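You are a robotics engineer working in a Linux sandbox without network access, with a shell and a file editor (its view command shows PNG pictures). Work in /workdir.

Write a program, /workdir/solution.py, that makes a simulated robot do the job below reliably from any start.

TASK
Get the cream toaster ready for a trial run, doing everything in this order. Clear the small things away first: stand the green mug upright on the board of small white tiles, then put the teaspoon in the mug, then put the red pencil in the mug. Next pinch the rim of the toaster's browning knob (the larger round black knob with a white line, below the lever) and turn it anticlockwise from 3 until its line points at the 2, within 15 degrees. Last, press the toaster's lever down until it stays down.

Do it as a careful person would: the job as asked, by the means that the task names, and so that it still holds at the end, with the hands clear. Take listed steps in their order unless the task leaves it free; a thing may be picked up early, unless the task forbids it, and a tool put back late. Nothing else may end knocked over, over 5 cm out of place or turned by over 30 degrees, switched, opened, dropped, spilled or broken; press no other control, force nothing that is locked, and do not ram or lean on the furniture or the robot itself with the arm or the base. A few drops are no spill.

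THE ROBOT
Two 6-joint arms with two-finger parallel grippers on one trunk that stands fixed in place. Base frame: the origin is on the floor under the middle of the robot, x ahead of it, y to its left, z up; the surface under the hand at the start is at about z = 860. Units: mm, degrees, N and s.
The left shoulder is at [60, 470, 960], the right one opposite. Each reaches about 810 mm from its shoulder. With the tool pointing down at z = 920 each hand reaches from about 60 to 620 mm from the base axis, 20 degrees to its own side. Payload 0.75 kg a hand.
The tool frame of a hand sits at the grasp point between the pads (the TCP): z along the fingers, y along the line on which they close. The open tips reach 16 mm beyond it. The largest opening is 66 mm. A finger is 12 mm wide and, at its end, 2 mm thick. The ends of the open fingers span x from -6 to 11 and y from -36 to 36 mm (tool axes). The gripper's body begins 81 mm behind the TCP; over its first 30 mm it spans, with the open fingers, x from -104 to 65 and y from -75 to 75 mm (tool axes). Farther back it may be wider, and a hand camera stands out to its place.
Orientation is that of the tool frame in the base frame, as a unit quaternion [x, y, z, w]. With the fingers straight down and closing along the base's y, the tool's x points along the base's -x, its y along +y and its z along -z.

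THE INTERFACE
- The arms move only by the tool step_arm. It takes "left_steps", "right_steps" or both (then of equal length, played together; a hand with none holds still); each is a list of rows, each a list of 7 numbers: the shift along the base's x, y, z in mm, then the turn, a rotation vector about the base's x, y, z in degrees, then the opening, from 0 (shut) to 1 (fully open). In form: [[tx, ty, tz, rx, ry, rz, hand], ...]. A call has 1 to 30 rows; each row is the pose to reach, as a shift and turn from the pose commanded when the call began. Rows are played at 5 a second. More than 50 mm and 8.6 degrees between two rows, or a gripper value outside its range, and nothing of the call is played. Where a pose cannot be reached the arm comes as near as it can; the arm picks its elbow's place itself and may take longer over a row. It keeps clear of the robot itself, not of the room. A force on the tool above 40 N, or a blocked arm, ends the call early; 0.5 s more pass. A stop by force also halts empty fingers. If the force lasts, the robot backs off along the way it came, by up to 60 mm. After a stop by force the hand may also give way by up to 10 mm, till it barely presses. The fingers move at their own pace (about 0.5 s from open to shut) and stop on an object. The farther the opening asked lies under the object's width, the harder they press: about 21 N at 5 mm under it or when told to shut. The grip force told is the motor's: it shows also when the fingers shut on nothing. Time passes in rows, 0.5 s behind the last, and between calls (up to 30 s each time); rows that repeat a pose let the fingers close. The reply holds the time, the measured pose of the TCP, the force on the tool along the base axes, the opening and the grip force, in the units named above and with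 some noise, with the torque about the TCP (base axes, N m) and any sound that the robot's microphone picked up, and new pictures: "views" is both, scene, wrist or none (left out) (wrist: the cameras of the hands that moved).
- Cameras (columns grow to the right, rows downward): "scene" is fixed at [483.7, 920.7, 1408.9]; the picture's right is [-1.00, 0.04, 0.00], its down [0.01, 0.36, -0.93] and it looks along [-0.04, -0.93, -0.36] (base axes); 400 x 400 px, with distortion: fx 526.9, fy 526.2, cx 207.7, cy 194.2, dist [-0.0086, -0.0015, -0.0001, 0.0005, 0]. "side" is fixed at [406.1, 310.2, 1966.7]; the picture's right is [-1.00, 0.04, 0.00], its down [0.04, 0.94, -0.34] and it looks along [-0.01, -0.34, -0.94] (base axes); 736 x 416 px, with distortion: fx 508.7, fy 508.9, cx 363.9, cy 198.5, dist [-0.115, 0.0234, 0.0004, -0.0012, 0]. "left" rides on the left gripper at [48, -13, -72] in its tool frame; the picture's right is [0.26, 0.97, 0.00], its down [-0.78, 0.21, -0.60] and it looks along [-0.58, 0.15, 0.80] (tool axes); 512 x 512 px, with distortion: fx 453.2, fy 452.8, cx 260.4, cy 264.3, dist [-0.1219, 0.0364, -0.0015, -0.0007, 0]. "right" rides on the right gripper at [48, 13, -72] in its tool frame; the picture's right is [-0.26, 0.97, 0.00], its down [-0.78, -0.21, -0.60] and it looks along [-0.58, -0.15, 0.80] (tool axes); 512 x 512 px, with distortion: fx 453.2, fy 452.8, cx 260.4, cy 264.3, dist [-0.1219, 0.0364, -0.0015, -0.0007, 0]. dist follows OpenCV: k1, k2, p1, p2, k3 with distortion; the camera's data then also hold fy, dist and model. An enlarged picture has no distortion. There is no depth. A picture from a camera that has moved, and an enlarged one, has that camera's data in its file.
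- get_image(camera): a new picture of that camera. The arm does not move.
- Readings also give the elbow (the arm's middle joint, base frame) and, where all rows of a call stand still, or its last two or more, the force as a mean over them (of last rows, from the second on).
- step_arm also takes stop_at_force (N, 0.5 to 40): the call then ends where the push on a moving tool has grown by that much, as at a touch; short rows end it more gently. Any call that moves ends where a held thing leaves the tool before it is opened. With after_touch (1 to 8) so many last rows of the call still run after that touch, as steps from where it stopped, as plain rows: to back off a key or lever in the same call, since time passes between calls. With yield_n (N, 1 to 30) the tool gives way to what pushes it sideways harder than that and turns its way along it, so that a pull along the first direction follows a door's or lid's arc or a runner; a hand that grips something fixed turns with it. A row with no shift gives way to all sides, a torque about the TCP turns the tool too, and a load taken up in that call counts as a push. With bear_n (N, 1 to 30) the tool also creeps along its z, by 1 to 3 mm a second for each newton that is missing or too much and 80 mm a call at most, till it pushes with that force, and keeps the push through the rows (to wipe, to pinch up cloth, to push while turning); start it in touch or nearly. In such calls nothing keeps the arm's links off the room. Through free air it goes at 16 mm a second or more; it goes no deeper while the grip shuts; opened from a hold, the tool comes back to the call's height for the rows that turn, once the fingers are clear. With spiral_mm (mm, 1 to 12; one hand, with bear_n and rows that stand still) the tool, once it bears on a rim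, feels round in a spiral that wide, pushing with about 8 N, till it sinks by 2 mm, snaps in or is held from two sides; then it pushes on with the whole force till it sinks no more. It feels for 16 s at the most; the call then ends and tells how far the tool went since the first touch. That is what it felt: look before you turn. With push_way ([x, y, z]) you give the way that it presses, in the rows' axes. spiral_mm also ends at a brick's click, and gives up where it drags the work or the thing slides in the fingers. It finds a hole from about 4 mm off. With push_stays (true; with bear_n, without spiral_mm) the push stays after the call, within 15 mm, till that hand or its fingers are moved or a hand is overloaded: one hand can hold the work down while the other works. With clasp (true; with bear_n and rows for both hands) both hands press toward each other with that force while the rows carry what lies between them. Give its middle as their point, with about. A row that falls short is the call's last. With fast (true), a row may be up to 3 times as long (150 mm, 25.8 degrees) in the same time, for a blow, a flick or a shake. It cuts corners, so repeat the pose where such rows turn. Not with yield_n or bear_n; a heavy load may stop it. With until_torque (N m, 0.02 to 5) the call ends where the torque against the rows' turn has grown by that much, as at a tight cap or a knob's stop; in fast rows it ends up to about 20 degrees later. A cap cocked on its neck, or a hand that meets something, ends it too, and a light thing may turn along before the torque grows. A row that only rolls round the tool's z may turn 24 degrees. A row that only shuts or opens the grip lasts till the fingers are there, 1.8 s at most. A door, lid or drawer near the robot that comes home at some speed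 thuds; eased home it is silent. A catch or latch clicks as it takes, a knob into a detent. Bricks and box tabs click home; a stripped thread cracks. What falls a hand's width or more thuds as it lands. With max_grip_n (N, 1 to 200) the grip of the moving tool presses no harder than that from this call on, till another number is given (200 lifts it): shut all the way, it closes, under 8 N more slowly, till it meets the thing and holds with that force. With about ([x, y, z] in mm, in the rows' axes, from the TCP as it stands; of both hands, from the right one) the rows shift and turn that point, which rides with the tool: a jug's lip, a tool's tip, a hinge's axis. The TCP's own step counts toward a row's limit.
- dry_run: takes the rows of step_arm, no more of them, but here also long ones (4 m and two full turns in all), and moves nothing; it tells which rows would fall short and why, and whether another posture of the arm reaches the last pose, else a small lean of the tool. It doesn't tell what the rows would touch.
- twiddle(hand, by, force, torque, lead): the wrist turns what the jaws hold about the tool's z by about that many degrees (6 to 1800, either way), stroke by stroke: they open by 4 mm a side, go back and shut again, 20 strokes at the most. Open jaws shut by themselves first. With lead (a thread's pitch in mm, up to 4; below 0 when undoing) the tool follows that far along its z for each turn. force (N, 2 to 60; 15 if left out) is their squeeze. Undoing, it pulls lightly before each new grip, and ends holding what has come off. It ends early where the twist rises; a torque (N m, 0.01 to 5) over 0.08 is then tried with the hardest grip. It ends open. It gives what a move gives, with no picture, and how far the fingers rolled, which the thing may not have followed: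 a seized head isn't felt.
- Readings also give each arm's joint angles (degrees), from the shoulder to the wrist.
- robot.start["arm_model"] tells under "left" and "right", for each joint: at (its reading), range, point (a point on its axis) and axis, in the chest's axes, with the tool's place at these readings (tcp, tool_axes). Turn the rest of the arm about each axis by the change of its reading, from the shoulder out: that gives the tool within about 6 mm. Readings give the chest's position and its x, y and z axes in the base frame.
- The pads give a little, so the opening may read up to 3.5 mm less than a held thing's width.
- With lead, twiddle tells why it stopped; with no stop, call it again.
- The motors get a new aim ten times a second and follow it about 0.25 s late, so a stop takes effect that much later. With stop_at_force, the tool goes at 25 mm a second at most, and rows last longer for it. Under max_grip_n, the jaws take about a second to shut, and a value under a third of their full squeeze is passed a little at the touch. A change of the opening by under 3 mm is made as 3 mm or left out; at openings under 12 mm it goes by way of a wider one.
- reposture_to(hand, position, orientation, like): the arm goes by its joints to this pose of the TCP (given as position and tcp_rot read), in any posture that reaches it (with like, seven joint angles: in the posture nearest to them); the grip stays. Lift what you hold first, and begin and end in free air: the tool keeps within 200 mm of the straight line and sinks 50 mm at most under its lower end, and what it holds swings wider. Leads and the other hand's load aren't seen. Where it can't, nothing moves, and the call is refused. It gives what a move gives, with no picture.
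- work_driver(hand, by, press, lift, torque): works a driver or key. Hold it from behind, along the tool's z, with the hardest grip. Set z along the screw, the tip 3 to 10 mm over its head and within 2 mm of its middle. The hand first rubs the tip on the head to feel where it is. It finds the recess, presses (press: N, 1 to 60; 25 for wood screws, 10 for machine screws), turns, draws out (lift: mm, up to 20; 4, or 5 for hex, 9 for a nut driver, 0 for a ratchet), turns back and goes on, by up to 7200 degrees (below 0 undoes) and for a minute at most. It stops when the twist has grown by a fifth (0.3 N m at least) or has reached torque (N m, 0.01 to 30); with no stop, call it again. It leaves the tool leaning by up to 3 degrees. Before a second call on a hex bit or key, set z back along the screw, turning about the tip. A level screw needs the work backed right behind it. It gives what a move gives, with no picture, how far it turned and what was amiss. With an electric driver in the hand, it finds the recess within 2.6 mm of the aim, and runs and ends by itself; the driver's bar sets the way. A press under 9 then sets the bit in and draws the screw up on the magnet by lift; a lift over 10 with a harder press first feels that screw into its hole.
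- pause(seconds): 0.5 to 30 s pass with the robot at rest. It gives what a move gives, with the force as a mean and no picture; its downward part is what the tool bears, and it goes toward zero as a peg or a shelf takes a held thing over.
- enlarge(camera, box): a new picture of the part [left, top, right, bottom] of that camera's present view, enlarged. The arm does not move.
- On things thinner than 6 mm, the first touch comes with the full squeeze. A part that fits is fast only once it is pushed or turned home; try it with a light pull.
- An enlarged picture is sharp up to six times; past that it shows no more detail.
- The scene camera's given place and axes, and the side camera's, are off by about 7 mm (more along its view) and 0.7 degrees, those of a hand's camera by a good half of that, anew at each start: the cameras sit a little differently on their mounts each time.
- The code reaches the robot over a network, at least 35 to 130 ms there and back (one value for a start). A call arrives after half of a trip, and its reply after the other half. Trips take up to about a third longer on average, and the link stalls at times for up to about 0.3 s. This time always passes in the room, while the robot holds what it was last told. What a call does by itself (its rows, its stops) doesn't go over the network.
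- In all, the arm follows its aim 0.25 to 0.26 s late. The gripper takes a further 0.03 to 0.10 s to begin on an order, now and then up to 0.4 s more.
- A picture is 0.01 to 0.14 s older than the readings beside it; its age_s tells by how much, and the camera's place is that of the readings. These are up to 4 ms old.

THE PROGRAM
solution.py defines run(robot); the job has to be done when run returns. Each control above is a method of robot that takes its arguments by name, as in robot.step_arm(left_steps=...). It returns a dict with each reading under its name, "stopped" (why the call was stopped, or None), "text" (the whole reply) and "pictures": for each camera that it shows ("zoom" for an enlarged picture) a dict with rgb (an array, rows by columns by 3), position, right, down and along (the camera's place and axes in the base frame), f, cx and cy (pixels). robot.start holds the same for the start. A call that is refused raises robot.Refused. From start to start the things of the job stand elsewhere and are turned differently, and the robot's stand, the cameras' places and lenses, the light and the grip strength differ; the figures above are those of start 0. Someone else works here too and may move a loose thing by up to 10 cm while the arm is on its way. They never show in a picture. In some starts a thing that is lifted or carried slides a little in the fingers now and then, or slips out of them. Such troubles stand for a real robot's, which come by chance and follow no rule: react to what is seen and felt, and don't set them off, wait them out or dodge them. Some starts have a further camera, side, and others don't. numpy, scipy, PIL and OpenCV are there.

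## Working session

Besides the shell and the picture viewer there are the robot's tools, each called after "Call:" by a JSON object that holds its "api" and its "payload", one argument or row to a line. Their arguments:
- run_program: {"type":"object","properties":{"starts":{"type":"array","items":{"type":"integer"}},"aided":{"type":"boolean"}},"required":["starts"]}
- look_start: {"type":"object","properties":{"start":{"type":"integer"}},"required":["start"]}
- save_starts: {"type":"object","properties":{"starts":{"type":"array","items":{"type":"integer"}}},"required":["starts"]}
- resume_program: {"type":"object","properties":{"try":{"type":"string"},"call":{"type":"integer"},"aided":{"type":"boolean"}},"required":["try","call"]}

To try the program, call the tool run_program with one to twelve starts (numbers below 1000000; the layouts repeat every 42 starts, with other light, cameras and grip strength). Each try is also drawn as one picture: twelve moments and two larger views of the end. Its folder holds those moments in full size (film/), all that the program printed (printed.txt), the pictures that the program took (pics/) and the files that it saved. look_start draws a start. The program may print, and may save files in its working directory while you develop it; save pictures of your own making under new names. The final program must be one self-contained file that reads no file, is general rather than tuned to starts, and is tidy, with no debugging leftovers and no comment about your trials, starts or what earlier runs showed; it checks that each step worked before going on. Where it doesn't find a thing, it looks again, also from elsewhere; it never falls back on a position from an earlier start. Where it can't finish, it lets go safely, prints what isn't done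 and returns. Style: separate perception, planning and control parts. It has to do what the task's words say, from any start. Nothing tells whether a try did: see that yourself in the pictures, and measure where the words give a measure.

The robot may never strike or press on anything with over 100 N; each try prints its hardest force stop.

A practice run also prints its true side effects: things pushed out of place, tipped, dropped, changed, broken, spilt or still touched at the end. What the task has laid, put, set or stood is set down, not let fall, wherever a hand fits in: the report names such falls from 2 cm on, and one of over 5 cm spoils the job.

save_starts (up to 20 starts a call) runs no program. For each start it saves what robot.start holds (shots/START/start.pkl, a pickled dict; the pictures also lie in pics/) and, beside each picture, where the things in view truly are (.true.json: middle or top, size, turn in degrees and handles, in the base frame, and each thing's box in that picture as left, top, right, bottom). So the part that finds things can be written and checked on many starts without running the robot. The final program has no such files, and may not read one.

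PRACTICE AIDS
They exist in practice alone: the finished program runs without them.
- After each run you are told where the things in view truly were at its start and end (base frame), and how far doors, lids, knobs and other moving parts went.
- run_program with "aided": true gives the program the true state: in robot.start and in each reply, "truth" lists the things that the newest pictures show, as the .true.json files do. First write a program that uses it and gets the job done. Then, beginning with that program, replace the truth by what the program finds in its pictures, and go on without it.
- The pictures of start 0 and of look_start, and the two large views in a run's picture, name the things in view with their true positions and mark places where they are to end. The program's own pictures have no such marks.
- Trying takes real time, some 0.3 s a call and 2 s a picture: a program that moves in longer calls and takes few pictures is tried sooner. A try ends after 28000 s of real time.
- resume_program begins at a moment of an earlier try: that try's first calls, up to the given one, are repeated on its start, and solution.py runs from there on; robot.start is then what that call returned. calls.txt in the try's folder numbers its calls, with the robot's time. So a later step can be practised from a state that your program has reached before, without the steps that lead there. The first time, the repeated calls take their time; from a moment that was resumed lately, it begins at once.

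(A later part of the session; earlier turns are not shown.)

```bash
cd /workdir && ls -la . src dev | head -100 && cat build.sh && cat src/p1_base.py
```

```text
.:
total 92
drwxr-xr-x  9 agent agent  4096 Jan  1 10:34 .
drwxr-xr-x 22 root  root   4096 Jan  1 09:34 ..
-rwxr-xr-x  1 agent agent   252 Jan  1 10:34 build.sh
-rw-r--r--  1 agent agent  1774 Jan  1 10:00 camerr.py
drwxr-xr-x  2 agent agent  4096 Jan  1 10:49 dev
-rw-r--r--  1 agent agent   682 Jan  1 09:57 mont.py
drwxr-xr-x  2 agent agent  4096 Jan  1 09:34 pics
drwxr-xr-x 15 agent agent  4096 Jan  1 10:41 runs
drwxr-xr-x 42 agent agent  4096 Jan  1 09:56 shots
-rw-r--r--  1 agent agent 37117 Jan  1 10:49 solution.py
drwxr-xr-x  2 agent agent  4096 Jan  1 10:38 src
drwxr-xr-x  3 agent agent  4096 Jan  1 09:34 start0
-rw-r--r--  1 agent agent  1118 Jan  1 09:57 stats0.py
drwxr-xr-x  2 agent agent  4096 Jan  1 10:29 v

dev:
total 11996
drwxr-xr-x 2 agent agent     4096 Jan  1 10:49 .
drwxr-xr-x 9 agent agent     4096 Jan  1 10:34 ..
-rw-r--r-- 1 agent agent      831 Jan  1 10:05 a1.py
-rw-r--r-- 1 agent agent     1796 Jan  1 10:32 a10.py
-rw-r--r-- 1 agent agent     1156 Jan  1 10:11 a2.py
-rw-r--r-- 1 agent agent     2337 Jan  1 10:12 a3.py
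-rw-r--r-- 1 agent agent     2250 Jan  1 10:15 a4.py
-rw-r--r-- 1 agent agent     1004 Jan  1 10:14 a5.py
-rw-r--r-- 1 agent agent     1847 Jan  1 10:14 a6.py
-rw-r--r-- 1 agent agent      419 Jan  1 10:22 a7.py
-rw-r--r-- 1 agent agent     1273 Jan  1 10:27 a8.py
-rw-r--r-- 1 agent agent      956 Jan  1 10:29 a9.py
-rw-r--r-- 1 agent agent   143648 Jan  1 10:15 cal.pkl
-rw-r--r-- 1 agent agent 11954416 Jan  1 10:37 cal2.pkl
-rw-r--r-- 1 agent agent     1953 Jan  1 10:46 common.py
-rw-r--r-- 1 agent agent    41818 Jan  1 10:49 lib.py
-rw-r--r-- 1 agent agent      682 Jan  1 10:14 mont.py
-rw-r--r-- 1 agent agent     1822 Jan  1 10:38 rec.py
-rw-r--r-- 1 agent agent      436 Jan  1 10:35 t1.py
-rw-r--r-- 1 agent agent      619 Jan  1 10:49 t10.py
-rw-r--r-- 1 agent agent      330 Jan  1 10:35 t2.py
-rw-r--r-- 1 agent agent     1273 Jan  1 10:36 t3.py
-rw-r--r-- 1 agent agent       47 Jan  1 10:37 t3f.py
-rw-r--r-- 1 agent agent      990 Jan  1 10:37 t4.py
-rw-r--r-- 1 agent agent     1085 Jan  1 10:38 t5.py
-rw-r--r-- 1 agent agent      315 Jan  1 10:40 t6.py
-rw-r--r-- 1 agent agent      200 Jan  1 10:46 t7.py
-rw-r--r-- 1 agent agent     1060 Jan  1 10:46 t8.py
-rw-r--r-- 1 agent agent     1102 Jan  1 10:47 t9.py
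-rw-r--r-- 1 agent agent     2941 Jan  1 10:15 vlib.py
-rw-r--r-- 1 agent agent     1713 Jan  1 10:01 x1.py
-rw-r--r-- 1 agent agent     1333 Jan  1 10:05 x2.py
-rw-r--r-- 1 agent agent     1108 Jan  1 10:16 x3.py
-rw-r--r-- 1 agent agent     1887 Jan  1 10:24 x4.py
-rw-r--r-- 1 agent agent     1497 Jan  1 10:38 x5.py
-rw-r--r-- 1 agent agent     3884 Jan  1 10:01 xlib.py

src:
total 60
drwxr-xr-x 2 agent agent  4096 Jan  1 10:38 .
drwxr-xr-x 9 agent agent  4096 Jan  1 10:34 ..
-rw-r--r-- 1 agent agent  4725 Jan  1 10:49 p1_base.py
-rw-r--r-- 1 agent agent 16318 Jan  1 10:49 p2_vision.py
-rw-r--r-- 1 agent agent  9881 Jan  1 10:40 p3_plan.py
-rw-r--r-- 1 agent agent  6193 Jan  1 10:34 p4_control.py
-rw-r--r-- 1 agent agent  4701 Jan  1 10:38 p5_task.py
#!/bin/bash
# usage: build.sh [extra file]  -> solution.py
cd /workdir; cat src/p1_base.py src/p2*.py src/p3*.py src/p4_control.py ${@} > solution.py; cat src/p1_base.py src/p2*.py src/p3*.py src/p4_control.py $(ls src/p5*.py 2>/dev/null) > dev/lib.py
"""Get the toaster ready: mug on the tile board, spoon and pencil in the mug, knob to 2, lever down.

Units are mm, degrees and N. A pose is a 4x4 matrix in the base frame; most helpers also take stacks of them.
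"""
import cv2
import numpy as np
from scipy.optimize import least_squares
from scipy.spatial.transform import Rotation

# ======================================================================================================
# Sizes of the things
# ======================================================================================================

BENCH = 860.0                   # height of the bench top
CLUTTER = 45.0                  # low things on the bench stay under this height
WORK_AREA = (260, 800, -500, 480)

BOARD_HALF = (120.0, 90.0)
BOARD_HEIGHT = 22.0
TILE_PITCH = (77.0, 59.0)
GROUT = 3.8

# The mug's frame lies in the middle of its foot, with x towards the handle.
MUG_RADIUS = 39.0
MUG_HEIGHT = 95.0
MUG_WALL = 4.0
MUG_FLOOR = 7.0
MUG_HANDLE = 77.0

# The toaster's frame lies on the bench under the knob, with x into the toaster.
TOASTER_MIDDLE = (141.0, 30.0)
TOASTER_HALF = (134.0, 85.0)
TOASTER_HEIGHT = 190.0
TOASTER_FACE = 6.5
KNOB_HEIGHT = 37.5
KNOB_FRONT = -4.5
KNOB_RADIUS = 11.3
KNOB_GOAL = 50.0                # the numeral 2, clockwise from the top
BUTTON_ASIDE = 60.0
LEVER_ASIDE = 30.0
LEVER_FRONT = -16.0
LEVER_TOP = 162.0
LEVER_TRAVEL = 76.0

# Lengthwise place, half width and height of the lying spoon (bowl ahead) and of the pencil's red part.
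SPOON_SHAPE = np.array([(-70, 3, 1.5), (-58, 4.7, 1.5), (-45, 4.3, 2.5), (-25, 3.3, 5), (0, 2.5, 8.5), (20, 2.3, 11.5),
                        (27, 5, 10), (35, 11.5, 9.5), (47, 14.3, 9.5), (60, 12, 9.5), (70, 3, 10)])
PENCIL_SHAPE = np.array([(-70, 3.6, 3.6), (70, 3.6, 3.6)])


# ======================================================================================================
# Geometry
# ======================================================================================================

def identity(shape=()):
    return np.tile(np.eye(4), tuple(shape) + (1, 1))


def turn(axis, degrees):
    """Rotation about the x, y or z axis."""
    angle = np.radians(degrees)
    i, j = {"x": (1, 2), "y": (2, 0), "z": (0, 1)}[axis]
    pose = identity(np.shape(angle))
    pose[..., i, i] = pose[..., j, j] = np.cos(angle)
    pose[..., j, i] = np.sin(angle)
    pose[..., i, j] = -np.sin(angle)
    return pose


def shift(x=0.0, y=0.0, z=0.0):
    vector = np.stack(np.broadcast_arrays(x, y, z), -1)
    pose = identity(vector.shape[:-1])
    pose[..., :3, 3] = vector
    return pose


def placed(x, y, z, yaw):
    return shift(x, y, z) @ turn("z", yaw)


def from_step(step):
    """The pose of a shift followed by a rotation vector."""
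    pose = shift(*step[:3])
    pose[:3, :3] = Rotation.from_rotvec(step[3:], degrees=True).as_matrix()
    return pose


def step_between(start, end):
    """Shift and rotation vector, along the base axes, that lead from one pose to another."""
    change = end[..., :3, :3] @ np.swapaxes(start[..., :3, :3], -1, -2)
    return np.concatenate([origin(end) - origin(start), Rotation.from_matrix(change).as_rotvec(degrees=True)], -1)


def stepped(pose, step):
    """The pose after a shift and a rotation about its own origin, both along the base axes."""
    result = from_step(step) @ pose
    result[:3, 3] = origin(pose) + step[:3]
    return result


def origin(pose):
    return pose[..., :3, 3]


def yaw_of(pose):
    return np.degrees(np.arctan2(pose[..., 1, 0], pose[..., 0, 0]))


def inverse(pose):
    result = identity(pose.shape[:-2])
    result[..., :3, :3] = np.swapaxes(pose[..., :3, :3], -1, -2)
    result[..., :3, 3] = -(origin(pose)[..., None, :] @ pose[..., :3, :3])[..., 0, :]
    return result


def carry(pose, points):
    """Points given in a pose's frame, in the frame that the pose is given in."""
    return np.asarray(points, float) @ np.swapaxes(pose[..., :3, :3], -1, -2) + origin(pose)[..., None, :]


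def pointing(azimuth, pitch, roll=0.0):
    """Orientation whose z points along an azimuth, pitched down; unrolled, a hand's camera is underneath."""
    return turn("z", azimuth) @ turn("y", pitch) @ turn("x", roll) @ turn("y", 90.0)


def norm(vectors):
    return np.linalg.norm(vectors, axis=-1)


def wrapped(degrees):
    return (degrees + 180.0) % 360.0 - 180.0


def grid(*axes):
    """All combinations of the given values, one to a row."""
    return np.stack(np.meshgrid(*axes, indexing="ij"), -1).reshape(-1, len(axes)).astype(float)


def ramp(values, zero, one):
    return np.clip((values - zero) / (one - zero), 0.0, 1.0)


class Setback(Exception):
    """An attempt did not work out; the step may be tried again."""
```

```bash
cd /workdir && cat src/p2_vision.py
```

```text
# ======================================================================================================
# Perception
# ======================================================================================================

def camera_pose(picture):
    pose = shift(*picture["position"])
    pose[:3, :3] = Rotation.from_matrix(np.c_[picture["right"], picture["down"], picture["along"]]).as_matrix()
    return pose


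def finger_corners(opening):
    """Corners of both fingers in the tool frame, with a small margin."""
    sections = ((17, -3.5, 9.5, -1.2, 3.5), (-30, -22, 21, 1, 21), (-46, -28, 31, 2, 25))
    finger = np.array([(x, opening / 2 + y, z) for z, *sides in sections for x in sides[:2] for y in sides[2:]])
    return [finger, finger * (1, -1, 1)]


class View:
    """An undistorted picture, its camera's pose, and colour cues measured against the bench's wood."""

    def __init__(self, picture, pose=None, hidden=()):
        self.pose = camera_pose(picture) if pose is None else pose
        self.focal = np.array([picture["f"], picture.get("fy", picture["f"])])
        self.centre = np.array([picture["cx"], picture["cy"]])
        matrix = np.vstack([np.c_[np.diag(self.focal), self.centre], (0, 0, 1)])
        distortion = np.array(picture.get("dist", np.zeros(5)), float)
        self.rgb = cv2.undistort(picture["rgb"], matrix, distortion).astype(np.float32)
        self.valid = (cv2.undistort(np.ones(self.rgb.shape[:2], np.float32), matrix, distortion) > 0.99).astype(np.uint8)
        for corners in hidden:
            cv2.fillConvexPoly(self.valid, cv2.convexHull(self.project(corners).astype(np.int32)), 0)
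        self.cues = self._colour_cues()

    def _colour_cues(self):
        red, green, blue = np.moveaxis(np.log(cv2.GaussianBlur(self.rgb, (0, 0), 0.8) + 4), -1, 0)
        warmth, greenness = red - blue, green - (red + blue) / 2
        wood = (np.abs(warmth - 0.53) < 0.24) & (np.abs(greenness - 0.06) < 0.07) & (green > 4.3) & (self.valid > 0)
        enough = wood.sum() > 2000
        warmth -= np.median(warmth[wood]) if enough else 0.45
        greenness -= np.median(greenness[wood]) if enough else 0.06
        light = green - (np.median(green[wood]) if enough else 5.0)
        grey = ramp(-warmth, 0.08, 0.24) * ramp(greenness, 0.2, 0.1)
        white = grey * ramp(light, -0.15, 0.1)
        dent = cv2.morphologyEx(light, cv2.MORPH_BLACKHAT, np.ones((11, 11), np.uint8))
        cues = {"grey": grey,
                "white": white,
                "groove": ramp(dent, 0.04, 0.12) * white,
                "green": ramp(greenness, 0.1, 0.3),
                "red": ramp(-greenness, 0.08, 0.25),
                "dark": ramp(-light, 0.2, 0.8),
                "seen": np.ones_like(grey)}
        return {name: (cue * self.valid).astype(np.float32) for name, cue in cues.items()}

    @property
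    def eye(self):
        return origin(self.pose)

    def project(self, points):
        local = (points - self.eye) @ self.pose[:3, :3]
        return np.clip(local[..., :2] / np.maximum(local[..., 2:], 1.0), -9, 9) * self.focal + self.centre

    def pixels_per_mm(self, point):
        return self.focal[0] / norm(point - self.eye)

    def sample(self, image, points):
        """An image's values where points in space show in it; zero outside."""
        pixels = self.project(points).astype(np.float32).reshape(-1, points.shape[-2], 2)
        parts = [cv2.remap(image, pixels[i:i + 30000], None, cv2.INTER_LINEAR) for i in range(0, len(pixels), 30000)]
        return np.concatenate(parts).reshape(points.shape[:-1])

    def shows(self, points):
        return self.sample(self.cues["seen"], points) > 0.9


def scores(view, pattern, poses, blur=0.0, count=None):
    """How well a pattern, a list of (cue, weight, points), fits at each pose."""
    sigma = max(0.3, blur * view.pixels_per_mm(np.median(origin(poses), 0)))
    total = 0.0
    for cue, weight, points in pattern:
        image = cv2.GaussianBlur(view.cues[cue], (0, 0), sigma)
        some = points[np.random.default_rng(0).permutation(len(points))[:count]]
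        parts = np.array_split(poses, 1 + len(poses) * len(some) // 500000)
        total = total + weight * np.concatenate([view.sample(image, carry(part, some)).mean(1) for part in parts])
    return total


def search(view, pattern, area, height, yaws, step):
    """The pose on a level plane at which a pattern fits best, and its score, found from coarse to fine."""
    spots = grid(np.arange(area[0], area[1] + 1e-6, step), np.arange(area[2], area[3] + 1e-6, step), [height])
    spots = spots[view.shows(spots[:, None])[:, 0]] if len(spots) > 400 else spots
    if not len(spots):
        return None, 0.0
    trials = np.c_[np.repeat(spots, len(yaws), 0), np.tile(yaws, len(spots))]
    stride = np.array([step, step, 0, yaws[1] - yaws[0] if len(yaws) > 1 else 0])
    around = grid(*[(-1, 0, 1) if size else (0,) for size in stride])
    count, keep = 40, 150
    while True:
        fits = scores(view, pattern, placed(*trials.T), stride[0] / 3, count)
        best = trials[np.argsort(-fits)[:keep]]
        if stride[0] < 0.3:
            return placed(*best[0]), fits.max()
        stride = stride * 0.6
        trials = np.unique((best[:, None] + around * stride).reshape(-1, 4).round(3), axis=0)
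        count, keep = count * 3, max(3, keep // 3)


def area_around(point, reach):
    return point[0] - reach, point[0] + reach, point[1] - reach, point[1] + reach


# ------------------------------------------------------------------------------------------ tile board

def find_board(view, area, height):
    points = grid(np.arange(-140, 141, 7), np.arange(-112, 113, 7), [0])
    inside = (np.abs(points[:, :2]) < np.array(BOARD_HALF) - 3).all(1)
    joints = np.vstack([grid(np.array([-0.5, 0.5]) * TILE_PITCH[0], np.arange(-84, 85, 4), [0]),
                        grid(np.arange(-112, 113, 4), np.array([-0.5, 0.5]) * TILE_PITCH[1], [0])])
    pattern = [("white", 0.5, points[inside]), ("white", -0.3, points[~inside]),
               ("groove", 0.8, joints), ("groove", -0.8, points[inside])]
    return search(view, pattern, area, height, np.arange(0, 180, 8), 11)


def tile_edges():
    """Points along the edges of all tiles, and the directions that lead off the tiles there."""
    half = (np.array([*TILE_PITCH, GROUT]) - GROUT) / 2
    middles = grid((-1, 0, 1), (-1, 0, 1), [0]) * (*TILE_PITCH, 0)
    sides = np.array([(1, 0, 0), (-1, 0, 0), (0, 1, 0), (0, -1, 0)], float)
    edges = [(middle + (side + side[[1, 0, 2]] * along) * half, side)
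             for middle in middles for side in sides for along in np.linspace(-0.76, 0.76, 8)]
    return map(np.array, zip(*edges))


def measure_board(view, board):
    """All six freedoms of the board's pose, fitted to the edges of its tiles; None if they do not fit."""
    points, normals = tile_edges()
    blue = cv2.GaussianBlur(view.rgb[..., 2], (0, 0), 0.7) * view.valid
    white = np.percentile(view.sample(blue, carry(board, 0.8 * points)), 80)
    for reach in (16, 10, 6, 3, 2, 2):
        offsets = np.arange(-reach - 0.6, reach + 0.61, 0.2)
        lines = carry(board, points[:, None] + normals[:, None] * offsets[:, None])
        profile = view.sample(blue, lines)
        inner, outer = profile[:, :-6], profile[:, 6:]
        fall = (inner - outer) * (inner > 0.65 * white) * (outer > 0.35 * white) * view.shows(lines).all(1)[:, None]
        rating = np.minimum(fall, 0.06 * white) * np.exp(-(offsets[3:-3] / reach) ** 2) if reach > 3 else fall
        found = fall.max(1) > 0.03 * white
        if found.sum() < 130:
            return None
        edges = lines[np.arange(len(lines)), rating.argmax(1) + 3][found]

        def misfit(step):
            eye, *seen = carry(inverse(board @ from_step(step)), np.vstack([view.eye, edges]))
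            rays = np.array(seen) - eye
            hits = eye - rays * (eye[2] / rays[:, 2:])
            return np.r_[((hits - points[found]) * normals[found]).sum(1), step * reach / (60, 60, 60, 15, 15, 15)]

        fit = least_squares(misfit, np.zeros(6), loss="cauchy", f_scale=reach / 6, max_nfev=12)
        board = board @ from_step(fit.x)
    return board if (np.abs(fit.fun[:-6]) < 0.6).sum() > 125 else None


# ------------------------------------------------------------------------------------------ mug

def rings(radii, heights, count=48):
    """Points on level circles round the z axis."""
    radius, height, angle = grid(radii, heights, np.linspace(0, 2 * np.pi, count, endpoint=False)).T
    return np.c_[radius * np.cos(angle), radius * np.sin(angle), height]


def find_mug(view, area, height):
    """An upright mug on a surface: grey inside its rim, green under it."""
    inside, body = rings((8, 20, 30), [MUG_HEIGHT], 16), rings((8, 20, 30), (5, 25), 16)
    rough = [("grey", 0.5, inside), ("green", -0.5, inside), ("green", 0.5, body), ("green", -0.4, rings([58], [45]))]
    pose, _ = search(view, rough, area, height, [0], 7)
    if pose is None:
        return None, 0.0
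    lip, glaze = rings((34.5, 35.5, 36.5), [MUG_HEIGHT]), rings((38, 38.7), [MUG_HEIGHT - 0.7])
    fine = [("grey", 0.5, lip), ("green", -0.5, lip), ("green", 0.7, glaze), ("grey", -0.3, glaze)]
    pose, score = search(view, fine, area_around(origin(pose), 20), height, [0], 2.5)
    return pose @ turn("z", handle_yaw(view, pose)), score


def handle_yaw(view, mug):
    """The way the handle points, from the green that shows beside the mug's body."""
    yaws = np.arange(0, 360, 5.0)
    arc = np.radians(np.arange(-70, 71, 10))
    handle = np.c_[40 + 33 * np.cos(arc), 0 * arc, 52 + 30 * np.sin(arc)]
    total = 0.0
    for aside, weight, expected in ((-3, 1, 0.5), (3, 1, 0.5), (-20, -0.5, 0), (20, -0.5, 0)):
        points = carry(mug @ turn("z", yaws), handle + (0, aside, 0))
        rays = (points - view.eye)[..., None, :]
        levels = mug[2, 3] + np.linspace(0, MUG_HEIGHT, 12)[:, None]
        crossings = view.eye + rays * (levels - view.eye[2]) / rays[..., 2:]
        beside = norm(crossings[..., :2] - origin(mug)[:2]).min(-1) > MUG_RADIUS + 2
        total = total + weight * ((view.sample(view.cues["green"], points) - expected) * beside * view.shows(points)).sum(1)
    return yaws[total.argmax()]


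# ------------------------------------------------------------------------------------------ spoon and pencil

def find_stick(view, area, height, shape, cue, yaws):
    """A long thin thing lying on a surface, with free surface along both its sides."""
    along, across = grid(np.arange(shape[0, 0] - 8, shape[-1, 0] + 8.1, 2.0), np.linspace(-1, 1, 9)).T
    half, level = (np.interp(along, shape[:, 0], shape[:, column]) for column in (1, 2))
    within = (along >= shape[0, 0]) & (along <= shape[-1, 0])
    body = np.c_[along, 0.85 * across * half, level]
    beside = np.c_[along, np.sign(across) * (half + 7 * np.abs(across)), level][across != 0]
    ends = np.vstack([body[~within]] * 2)
    return search(view, [(cue, 1.0, body[within]), (cue, -1.0, np.vstack([beside, ends]))], area, height, yaws, 8)


def find_spoon(view, area, height):
    return find_stick(view, area, height, SPOON_SHAPE, "grey", np.arange(0, 360, 8))


def find_pencil(view, area, height):
    return find_stick(view, area, height, PENCIL_SHAPE, "red", np.arange(0, 180, 6))


# ------------------------------------------------------------------------------------------ toaster

def disc(depths, aside, radii):
    """Points on circles round an axis like the knob's, in the toaster's frame."""
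    return rings(radii, depths, 24)[:, [2, 0, 1]] + (0, aside, KNOB_HEIGHT)


def outline(eye, corners, gap):
    """Points just inside and just outside the silhouette of a convex part, as seen from an eye."""
    middle = corners.mean(0)
    axis = (middle - eye) / norm(middle - eye)
    flat = eye + (corners - eye) * ((middle - eye) @ axis / ((corners - eye) @ axis))[:, None]
    first = np.cross(axis, (0, 0, 1))
    angles = np.linspace(0, 2 * np.pi, 36, endpoint=False)[:, None]
    normals = (np.cos(angles) * first + np.sin(angles) * np.cross(axis, first)) / norm(first)
    rim = flat[(flat @ normals.T).argmax(0)]
    return [np.vstack([rim + sign * share * gap * normals for share in (0.3, 0.65, 1)]) for sign in (-1, 1)]


def find_toaster(view, area, height):
    """The toaster, by the dark knob, button and lever slot on its pale front."""
    def slot(asides):
        return grid([TOASTER_FACE], LEVER_ASIDE + np.array(asides), np.arange(96, 140, 3))

    knob, button = disc([1], 0, (3, 7)), disc([4], BUTTON_ASIDE, (1, 3.5))
    front = np.vstack([grid([TOASTER_FACE], (-10, 4, 56, 70), np.arange(66, 140, 8)),
                       grid([TOASTER_FACE], (24, 32, 40), np.arange(28, 62, 4))])
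    rough = [("dark", 0.3, knob), ("dark", 0.2, button), ("dark", 0.3, slot((-2, 0, 2))),
             ("dark", -0.8, front), ("white", 0.2, front)]
    pose, _ = search(view, rough, area, height, np.arange(-40, 41, 10), 8)
    if pose is None:
        return None, 0.0
    eye = carry(inverse(pose), [view.eye])[0]
    parts = [(0.5, outline(eye, disc((KNOB_FRONT + 0.5, TOASTER_FACE), 0, [KNOB_RADIUS]), 2.5)),
             (0.25, outline(eye, disc((3, TOASTER_FACE), BUTTON_ASIDE, [6.2]), 2.5)),
             (0.25, (slot((-3, -2, -1, 1, 2, 3)), slot((-6, -5, -4, 4, 5, 6))))]
    fine = [("dark", sign * weight, points) for weight, pair in parts for sign, points in zip((1, -1), pair)]
    return search(view, fine, area_around(origin(pose), 10), height, yaw_of(pose) + np.arange(-12, 13, 4), 2)


def knob_angle(view, toaster):
    """Where the knob's white line points, clockwise from the top; None if it does not show."""
    angles = np.arange(0, 360, 1.0)
    line = grid([KNOB_FRONT], (-1.2, -0.6, 0, 0.6, 1.2), np.linspace(5.5, 9.5, 6))
    points = carry(toaster @ shift(z=KNOB_HEIGHT) @ turn("x", angles), line)
    brightness = view.sample(view.rgb[..., 2] * view.valid, points).mean(1)
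    excess = np.maximum(brightness - (brightness.max() + np.median(brightness)) / 2, 0)
    mean = (excess * np.exp(1j * np.radians(angles))).sum()
    if brightness.max() < 1.6 * np.median(brightness) or abs(mean) < 0.9 * excess.sum():
        return None
    return np.degrees(np.angle(mean)) % 360


def lever_drop(view, toaster):
    """How far the lever stands under its top position; None if it does not show."""
    drops = np.arange(-4, LEVER_TRAVEL + 10, 2.0)
    wings = grid((LEVER_FRONT + 4, -6, 0), LEVER_ASIDE + np.array([-13, -10, 10, 13]), (LEVER_TOP - 3, LEVER_TOP - 8))
    darkness = view.sample(view.cues["dark"], carry(toaster @ shift(z=-drops), wings)).mean(1)
    return np.average(drops, weights=darkness ** 4) if darkness.max() > 0.5 else None


# ------------------------------------------------------------------------------------------ calibration

OFFSET_SPREAD = np.array([1.2, 0.5, 0.5, 2.5, 2.0, 2.5])
MOUNT_SPREAD = np.array([3.0, 3.0, 3.0, 0.35, 0.35, 0.35])


def calibrate(chains, sightings, board):
    """Fit each arm's joint offsets and camera mount, and the board's pose, to sightings of the board.

    A sighting is (chain, joint readings, board's pose in the camera frame). Returns the board and each misfit.
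    """
    spread = np.r_[np.tile(np.r_[OFFSET_SPREAD, MOUNT_SPREAD], len(chains)), 50, 50, 10]
    groups = [[s[1:] for s in sightings if s[0] is chain] for chain in chains]

    def board_at(x):
        return board @ placed(x[-3], x[-2], 0, x[-1])

    def misfits(x):
        steps = []
        for chain, group, errors in zip(chains, groups, x[:-3].reshape(-1, 12)):
            if group:
                joints, seen = map(np.array, zip(*group))
                cameras = chain.forward(joints + errors[:6]) @ chain.nominal_mount @ from_step(errors[6:])
                steps.append(step_between(board_at(x), cameras @ seen) * (1, 1, 1, 3, 3, 3))
        return np.vstack(steps)

    x = np.zeros(len(spread))
    for scale in (10.0, 1.5):
        x = least_squares(lambda x: np.r_[misfits(x).ravel(), 0.6 * x / spread], x, loss="cauchy", f_scale=scale,
                          x_scale=spread, max_nfev=25).x
    for chain, errors in zip(chains, x[:-3].reshape(-1, 12)):
        chain.offsets, chain.mount = errors[:6], chain.nominal_mount @ from_step(errors[6:])
    return board_at(x), norm(misfits(x))
```

```bash
cd /workdir && cat src/p3_plan.py
```

```text
# ======================================================================================================
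# Planning
# ======================================================================================================

UPPER_ARM = (59.55, 0.0, 300.0)
FOREARM = 300.0
HAND = 199.8
FULL_OPENING = 66.0
JOINT_LOW = np.array([-60, -75, 28, -165, 15, -168.0])
JOINT_HIGH = np.array([120, 66, 150, 165, 108, 168.0])
JOINT_EFFORT = np.array([1.0, 1.0, 0.7, 0.5, 0.5, 0.3])
UPPER_ARM_BALLS, ARM_BALLS = 4, 11
PARKED = np.array([-35, -35, 100, 0, 90, 0.0])


class Chain:
    """Kinematics and shape of one arm, with the corrections found by calibration."""

    def __init__(self, side, mount):
        self.sign = 1 if side == "right" else -1
        self.shoulder = shift(60, -470 * self.sign, 960)
        self.nominal_mount = self.mount = mount
        self.offsets = np.zeros(6)

    def frames(self, joints):
        """Poses of the upper arm, the forearm and the tool."""
        q1, q2, q3, q4, q5, q6 = np.moveaxis(joints, -1, 0)
        upper = self.shoulder @ turn("z", self.sign * q1) @ turn("y", q2)
        fore = upper @ shift(*UPPER_ARM) @ turn("y", q3 - 90)
        wrist = fore @ shift(FOREARM) @ turn("x", self.sign * q4) @ turn("y", q5) @ turn("x", self.sign * q6)
        return upper, fore, wrist @ shift(HAND) @ turn("y", 90.0)

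    def forward(self, joints):
        return self.frames(joints)[2]

    def solve(self, pose):
        """Joint angles for tool poses, elbow up and wrist unflipped; NaN where a pose is too far."""
        x, y, z = np.moveaxis(origin(pose) - HAND * pose[..., :3, 2] - origin(self.shoulder), -1, 0)
        radius, length = np.hypot(x, y), np.hypot(UPPER_ARM[0], UPPER_ARM[2])
        span = np.hypot(radius, z)
        with np.errstate(invalid="ignore"):
            rise = np.arctan2(z, radius) + np.arccos((length ** 2 + span ** 2 - FOREARM ** 2) / (2 * length * span))
        azimuth = np.degrees(np.arctan2(y, x))
        lean = np.degrees(np.arctan2(UPPER_ARM[2], UPPER_ARM[0]) - rise)
        dip = np.degrees(np.arctan2(length * np.sin(rise) - z, radius - length * np.cos(rise)))
        rest = turn("y", -dip) @ turn("z", -azimuth) @ pose @ turn("y", -90.0)
        twist = np.degrees(np.arctan2(rest[..., 1, 0], -rest[..., 2, 0]))
        bend = np.degrees(np.arccos(np.clip(rest[..., 0, 0], -1, 1)))
        roll = np.degrees(np.arctan2(rest[..., 0, 1], rest[..., 0, 2]))
        return np.stack([self.sign * azimuth, lean, dip - lean + 90, self.sign * twist, bend, self.sign * roll], -1)

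    def balls(self, joints, opening, load=None):
        """Centres and radii of balls that cover the arm, and which of them may come down to the bench."""
        body = [(x, y, -88, 17) for x in (-11, 13) for y in (-62, -37, -12, 12, 37, 62)]
        body += [(57, 13 * self.sign, -81, 14), (35, 13 * self.sign, -88, 9), (-62, 0, -122, 20)]
        body += [(-87, y, -113, 25) for y in (-8, 8)] + [(0, 0, -120, 32), (0, 0, -160, 35), (0, 0, -200, 38)]
        finger = ((0, 1, 11, 6), (0, 4, -2, 9), (-8, 9, -22, 11), (8, 9, -22, 11), (-15, 13, -46, 14), (16, 13, -46, 14))
        low = [(x, side * (opening / 2 + y), z, r) for side in (-1, 1) for x, y, z, r in finger]
        low += [] if load is None else list(load)
        parts = [grid([0], [0], np.linspace(100, 300, UPPER_ARM_BALLS), [45]),
                 grid(np.linspace(0, 270, ARM_BALLS - UPPER_ARM_BALLS), [0], [0], [34]), np.array(body + low, float)]
        centres = np.concatenate([carry(frame, part[:, :3]) for frame, part in zip(self.frames(joints), parts)], -2)
        radii = np.vstack(parts)[:, 3]
        return centres, radii, np.arange(len(radii)) >= len(radii) - len(low)

    def gravity(self, joints):
        """Rough torques of the arm's own weight about its joints, in N m."""
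        upper, fore, tool = self.frames(joints)
        elbow, wrist = origin(fore), origin(tool) - HAND * tool[:3, 2]
        masses = ((0.79, carry(upper, [(21, 0, 226)])[0]), (0.74, carry(fore, [(188, 0, 0)])[0]),
                  (0.96, carry(tool, [(-17, 0, -100)])[0]))
        bend = (fore @ turn("x", self.sign * joints[3]))[:3, 1]
        hinges = ((origin(upper), upper[:3, 1], 0), (elbow, upper[:3, 1], 1), (wrist, self.sign * fore[:3, 0], 2),
                  (wrist, bend, 2))
        torques = [sum(np.cross(at - pivot, (0, 0, -9.81e-3 * mass)) @ axis for mass, at in masses[first:])
                   for pivot, axis, first in hinges]
        return np.array([0, *torques, 0])


def within_limits(joints):
    return ((joints >= JOINT_LOW) & (joints <= JOINT_HIGH)).all(-1)


def effort(start, end):
    return norm((end - start) * JOINT_EFFORT)


class Block:
    """An upright box with rounded corners, from the bench up to a height; with no sides left, a cylinder."""

    def __init__(self, pose, half, top, rounding=0.0):
        self.to_local, self.half, self.top, self.rounding = inverse(pose), np.array(half) - rounding, top, rounding

    def distance(self, points):
        beyond = np.abs(carry(self.to_local, points)[..., :2]) - self.half
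        aside = norm(np.maximum(beyond, 0)) + np.minimum(beyond.max(-1), 0) - self.rounding
        above = points[..., 2] - self.top
        return np.hypot(np.maximum(aside, 0), np.maximum(above, 0)) + np.minimum(np.maximum(aside, above), 0)


class Room:
    """What an arm has to keep clear of."""

    def __init__(self, blocks, floor):
        self.blocks, self.floor = blocks, floor

    def clearance(self, chain, joints, opening, load=None, reaching=False):
        """Least distance to anything; when reaching, the fingers and their load may go below the floor."""
        centres, radii, low = chain.balls(joints, opening, load)
        gaps = np.where(low & reaching, np.inf, centres[..., 2] - self.floor)
        gaps[..., :UPPER_ARM_BALLS] = np.inf
        for block in self.blocks:
            gaps = np.minimum(gaps, block.distance(centres))
        from_column = norm(centres[..., ARM_BALLS:, :2] - origin(chain.shoulder)[:2]) - 90
        gaps[..., ARM_BALLS:] = np.minimum(gaps[..., ARM_BALLS:], from_column)
        return (gaps - radii).min(-1)

    def in_sight(self, eyes, target):
        """Whether the lines from the eyes to a target pass by all blocks that do not hold the target."""
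        line = target + (eyes[:, None] - target) * np.linspace(0.1, 1, 12)[:, None]
        others = [block for block in self.blocks if block.distance(target[None])[0] > 0]
        return np.all([np.ones(len(eyes), bool)] + [block.distance(line).min(1) > 8 for block in others], 0)


def plan_route(chain, room, start, goal, opening, load=None, margin=18.0):
    """Corners of a path through joint space that keeps clear of the room."""
    ends = room.clearance(chain, np.array([start, goal]), opening, load)

    def clear(corners):
        path = np.vstack([np.linspace(a, b, 2 + int(effort(a, b) / 2.5)) for a, b in zip(corners, corners[1:])])
        needed = np.minimum(margin, np.minimum(ends[0] + effort(start, path), ends[1] + effort(goal, path)) - 4)
        return (room.clearance(chain, path, opening, load) >= needed).all()

    if clear([start, goal]):
        return np.array([start, goal])
    rng = np.random.default_rng(0)
    for shares, spread in (([0.5], 12), ([0.5], 25), ([0.1, 0.9], 15), ([0.1, 0.9], 30)):
        middles = start + np.array(shares)[:, None] * (goal - start)
        vias = middles + rng.normal((0, -spread / 2, 0, 0, 0, 0), spread, (300, len(shares), 6))
        vias = vias[within_limits(vias).all(1)]
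        vias = vias[(room.clearance(chain, vias, opening, load) > margin).all(1)]
        routes = [np.vstack([start, via, goal]) for via in vias]
        for route in sorted(routes, key=lambda route: effort(route[:-1], route[1:]).sum())[:60]:
            if clear(route):
                return route
    raise Setback("no free path for the arm")


def plan_line(chain, start, end, pitch=8.0):
    """Joint angles along the straight way between two tool poses."""
    step = step_between(start, end)
    count = 2 + int(max(norm(step[:3]), 3 * norm(step[3:])) / pitch)
    path = chain.solve(np.array([stepped(start, step * share) for share in np.linspace(0, 1, count)]))
    if not (np.abs(np.diff(path, axis=0)) < 20).all():
        raise Setback("the arm cannot follow a straight line there")
    return path


def viewpoints(chain, room, target, distances, elevations, azimuths=(0, 360), count=6000):
    """Joint angles that show a target between the open fingers, with the distance and elevation of each."""
    rng = np.random.default_rng(int(np.abs(target).sum()))
    distance, elevation, azimuth, roll = (rng.uniform(*span, count) for span in (distances, elevations, azimuths, (0, 360)))
    cameras = shift(*target) @ pointing(azimuth, elevation, roll) @ shift(z=-distance) @ turn("x", -8.0)
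    joints = chain.solve(cameras @ inverse(chain.mount))
    good = np.flatnonzero(within_limits(joints))[:1500]
    good = good[(room.clearance(chain, joints[good], FULL_OPENING) > 25) & room.in_sight(origin(cameras[good]), target)]
    return joints[good], distance[good], elevation[good]


def most_telling(chain, candidates, taken, board):
    """How much a sighting of the board from each candidate posture would add to the calibration."""
    joints = np.vstack([candidates, *taken])

    def seen(errors):
        cameras = chain.forward(joints + errors[:6]) @ chain.mount @ from_step(errors[6:12])
        return inverse(cameras) @ board @ placed(*errors[12:14], 0, errors[14])

    spread = np.r_[OFFSET_SPREAD, MOUNT_SPREAD, 10, 10, 2]
    slopes = np.stack([step_between(seen(0 * spread), seen(error)) * (1, 1, 1, 3, 3, 3) for error in np.diag(spread)], -1)
    news = np.swapaxes(slopes, 1, 2) @ slopes / 0.6 ** 2
    return np.linalg.slogdet(np.eye(len(spread)) + news[len(candidates):].sum(0) + news[:len(candidates)])[1]
```

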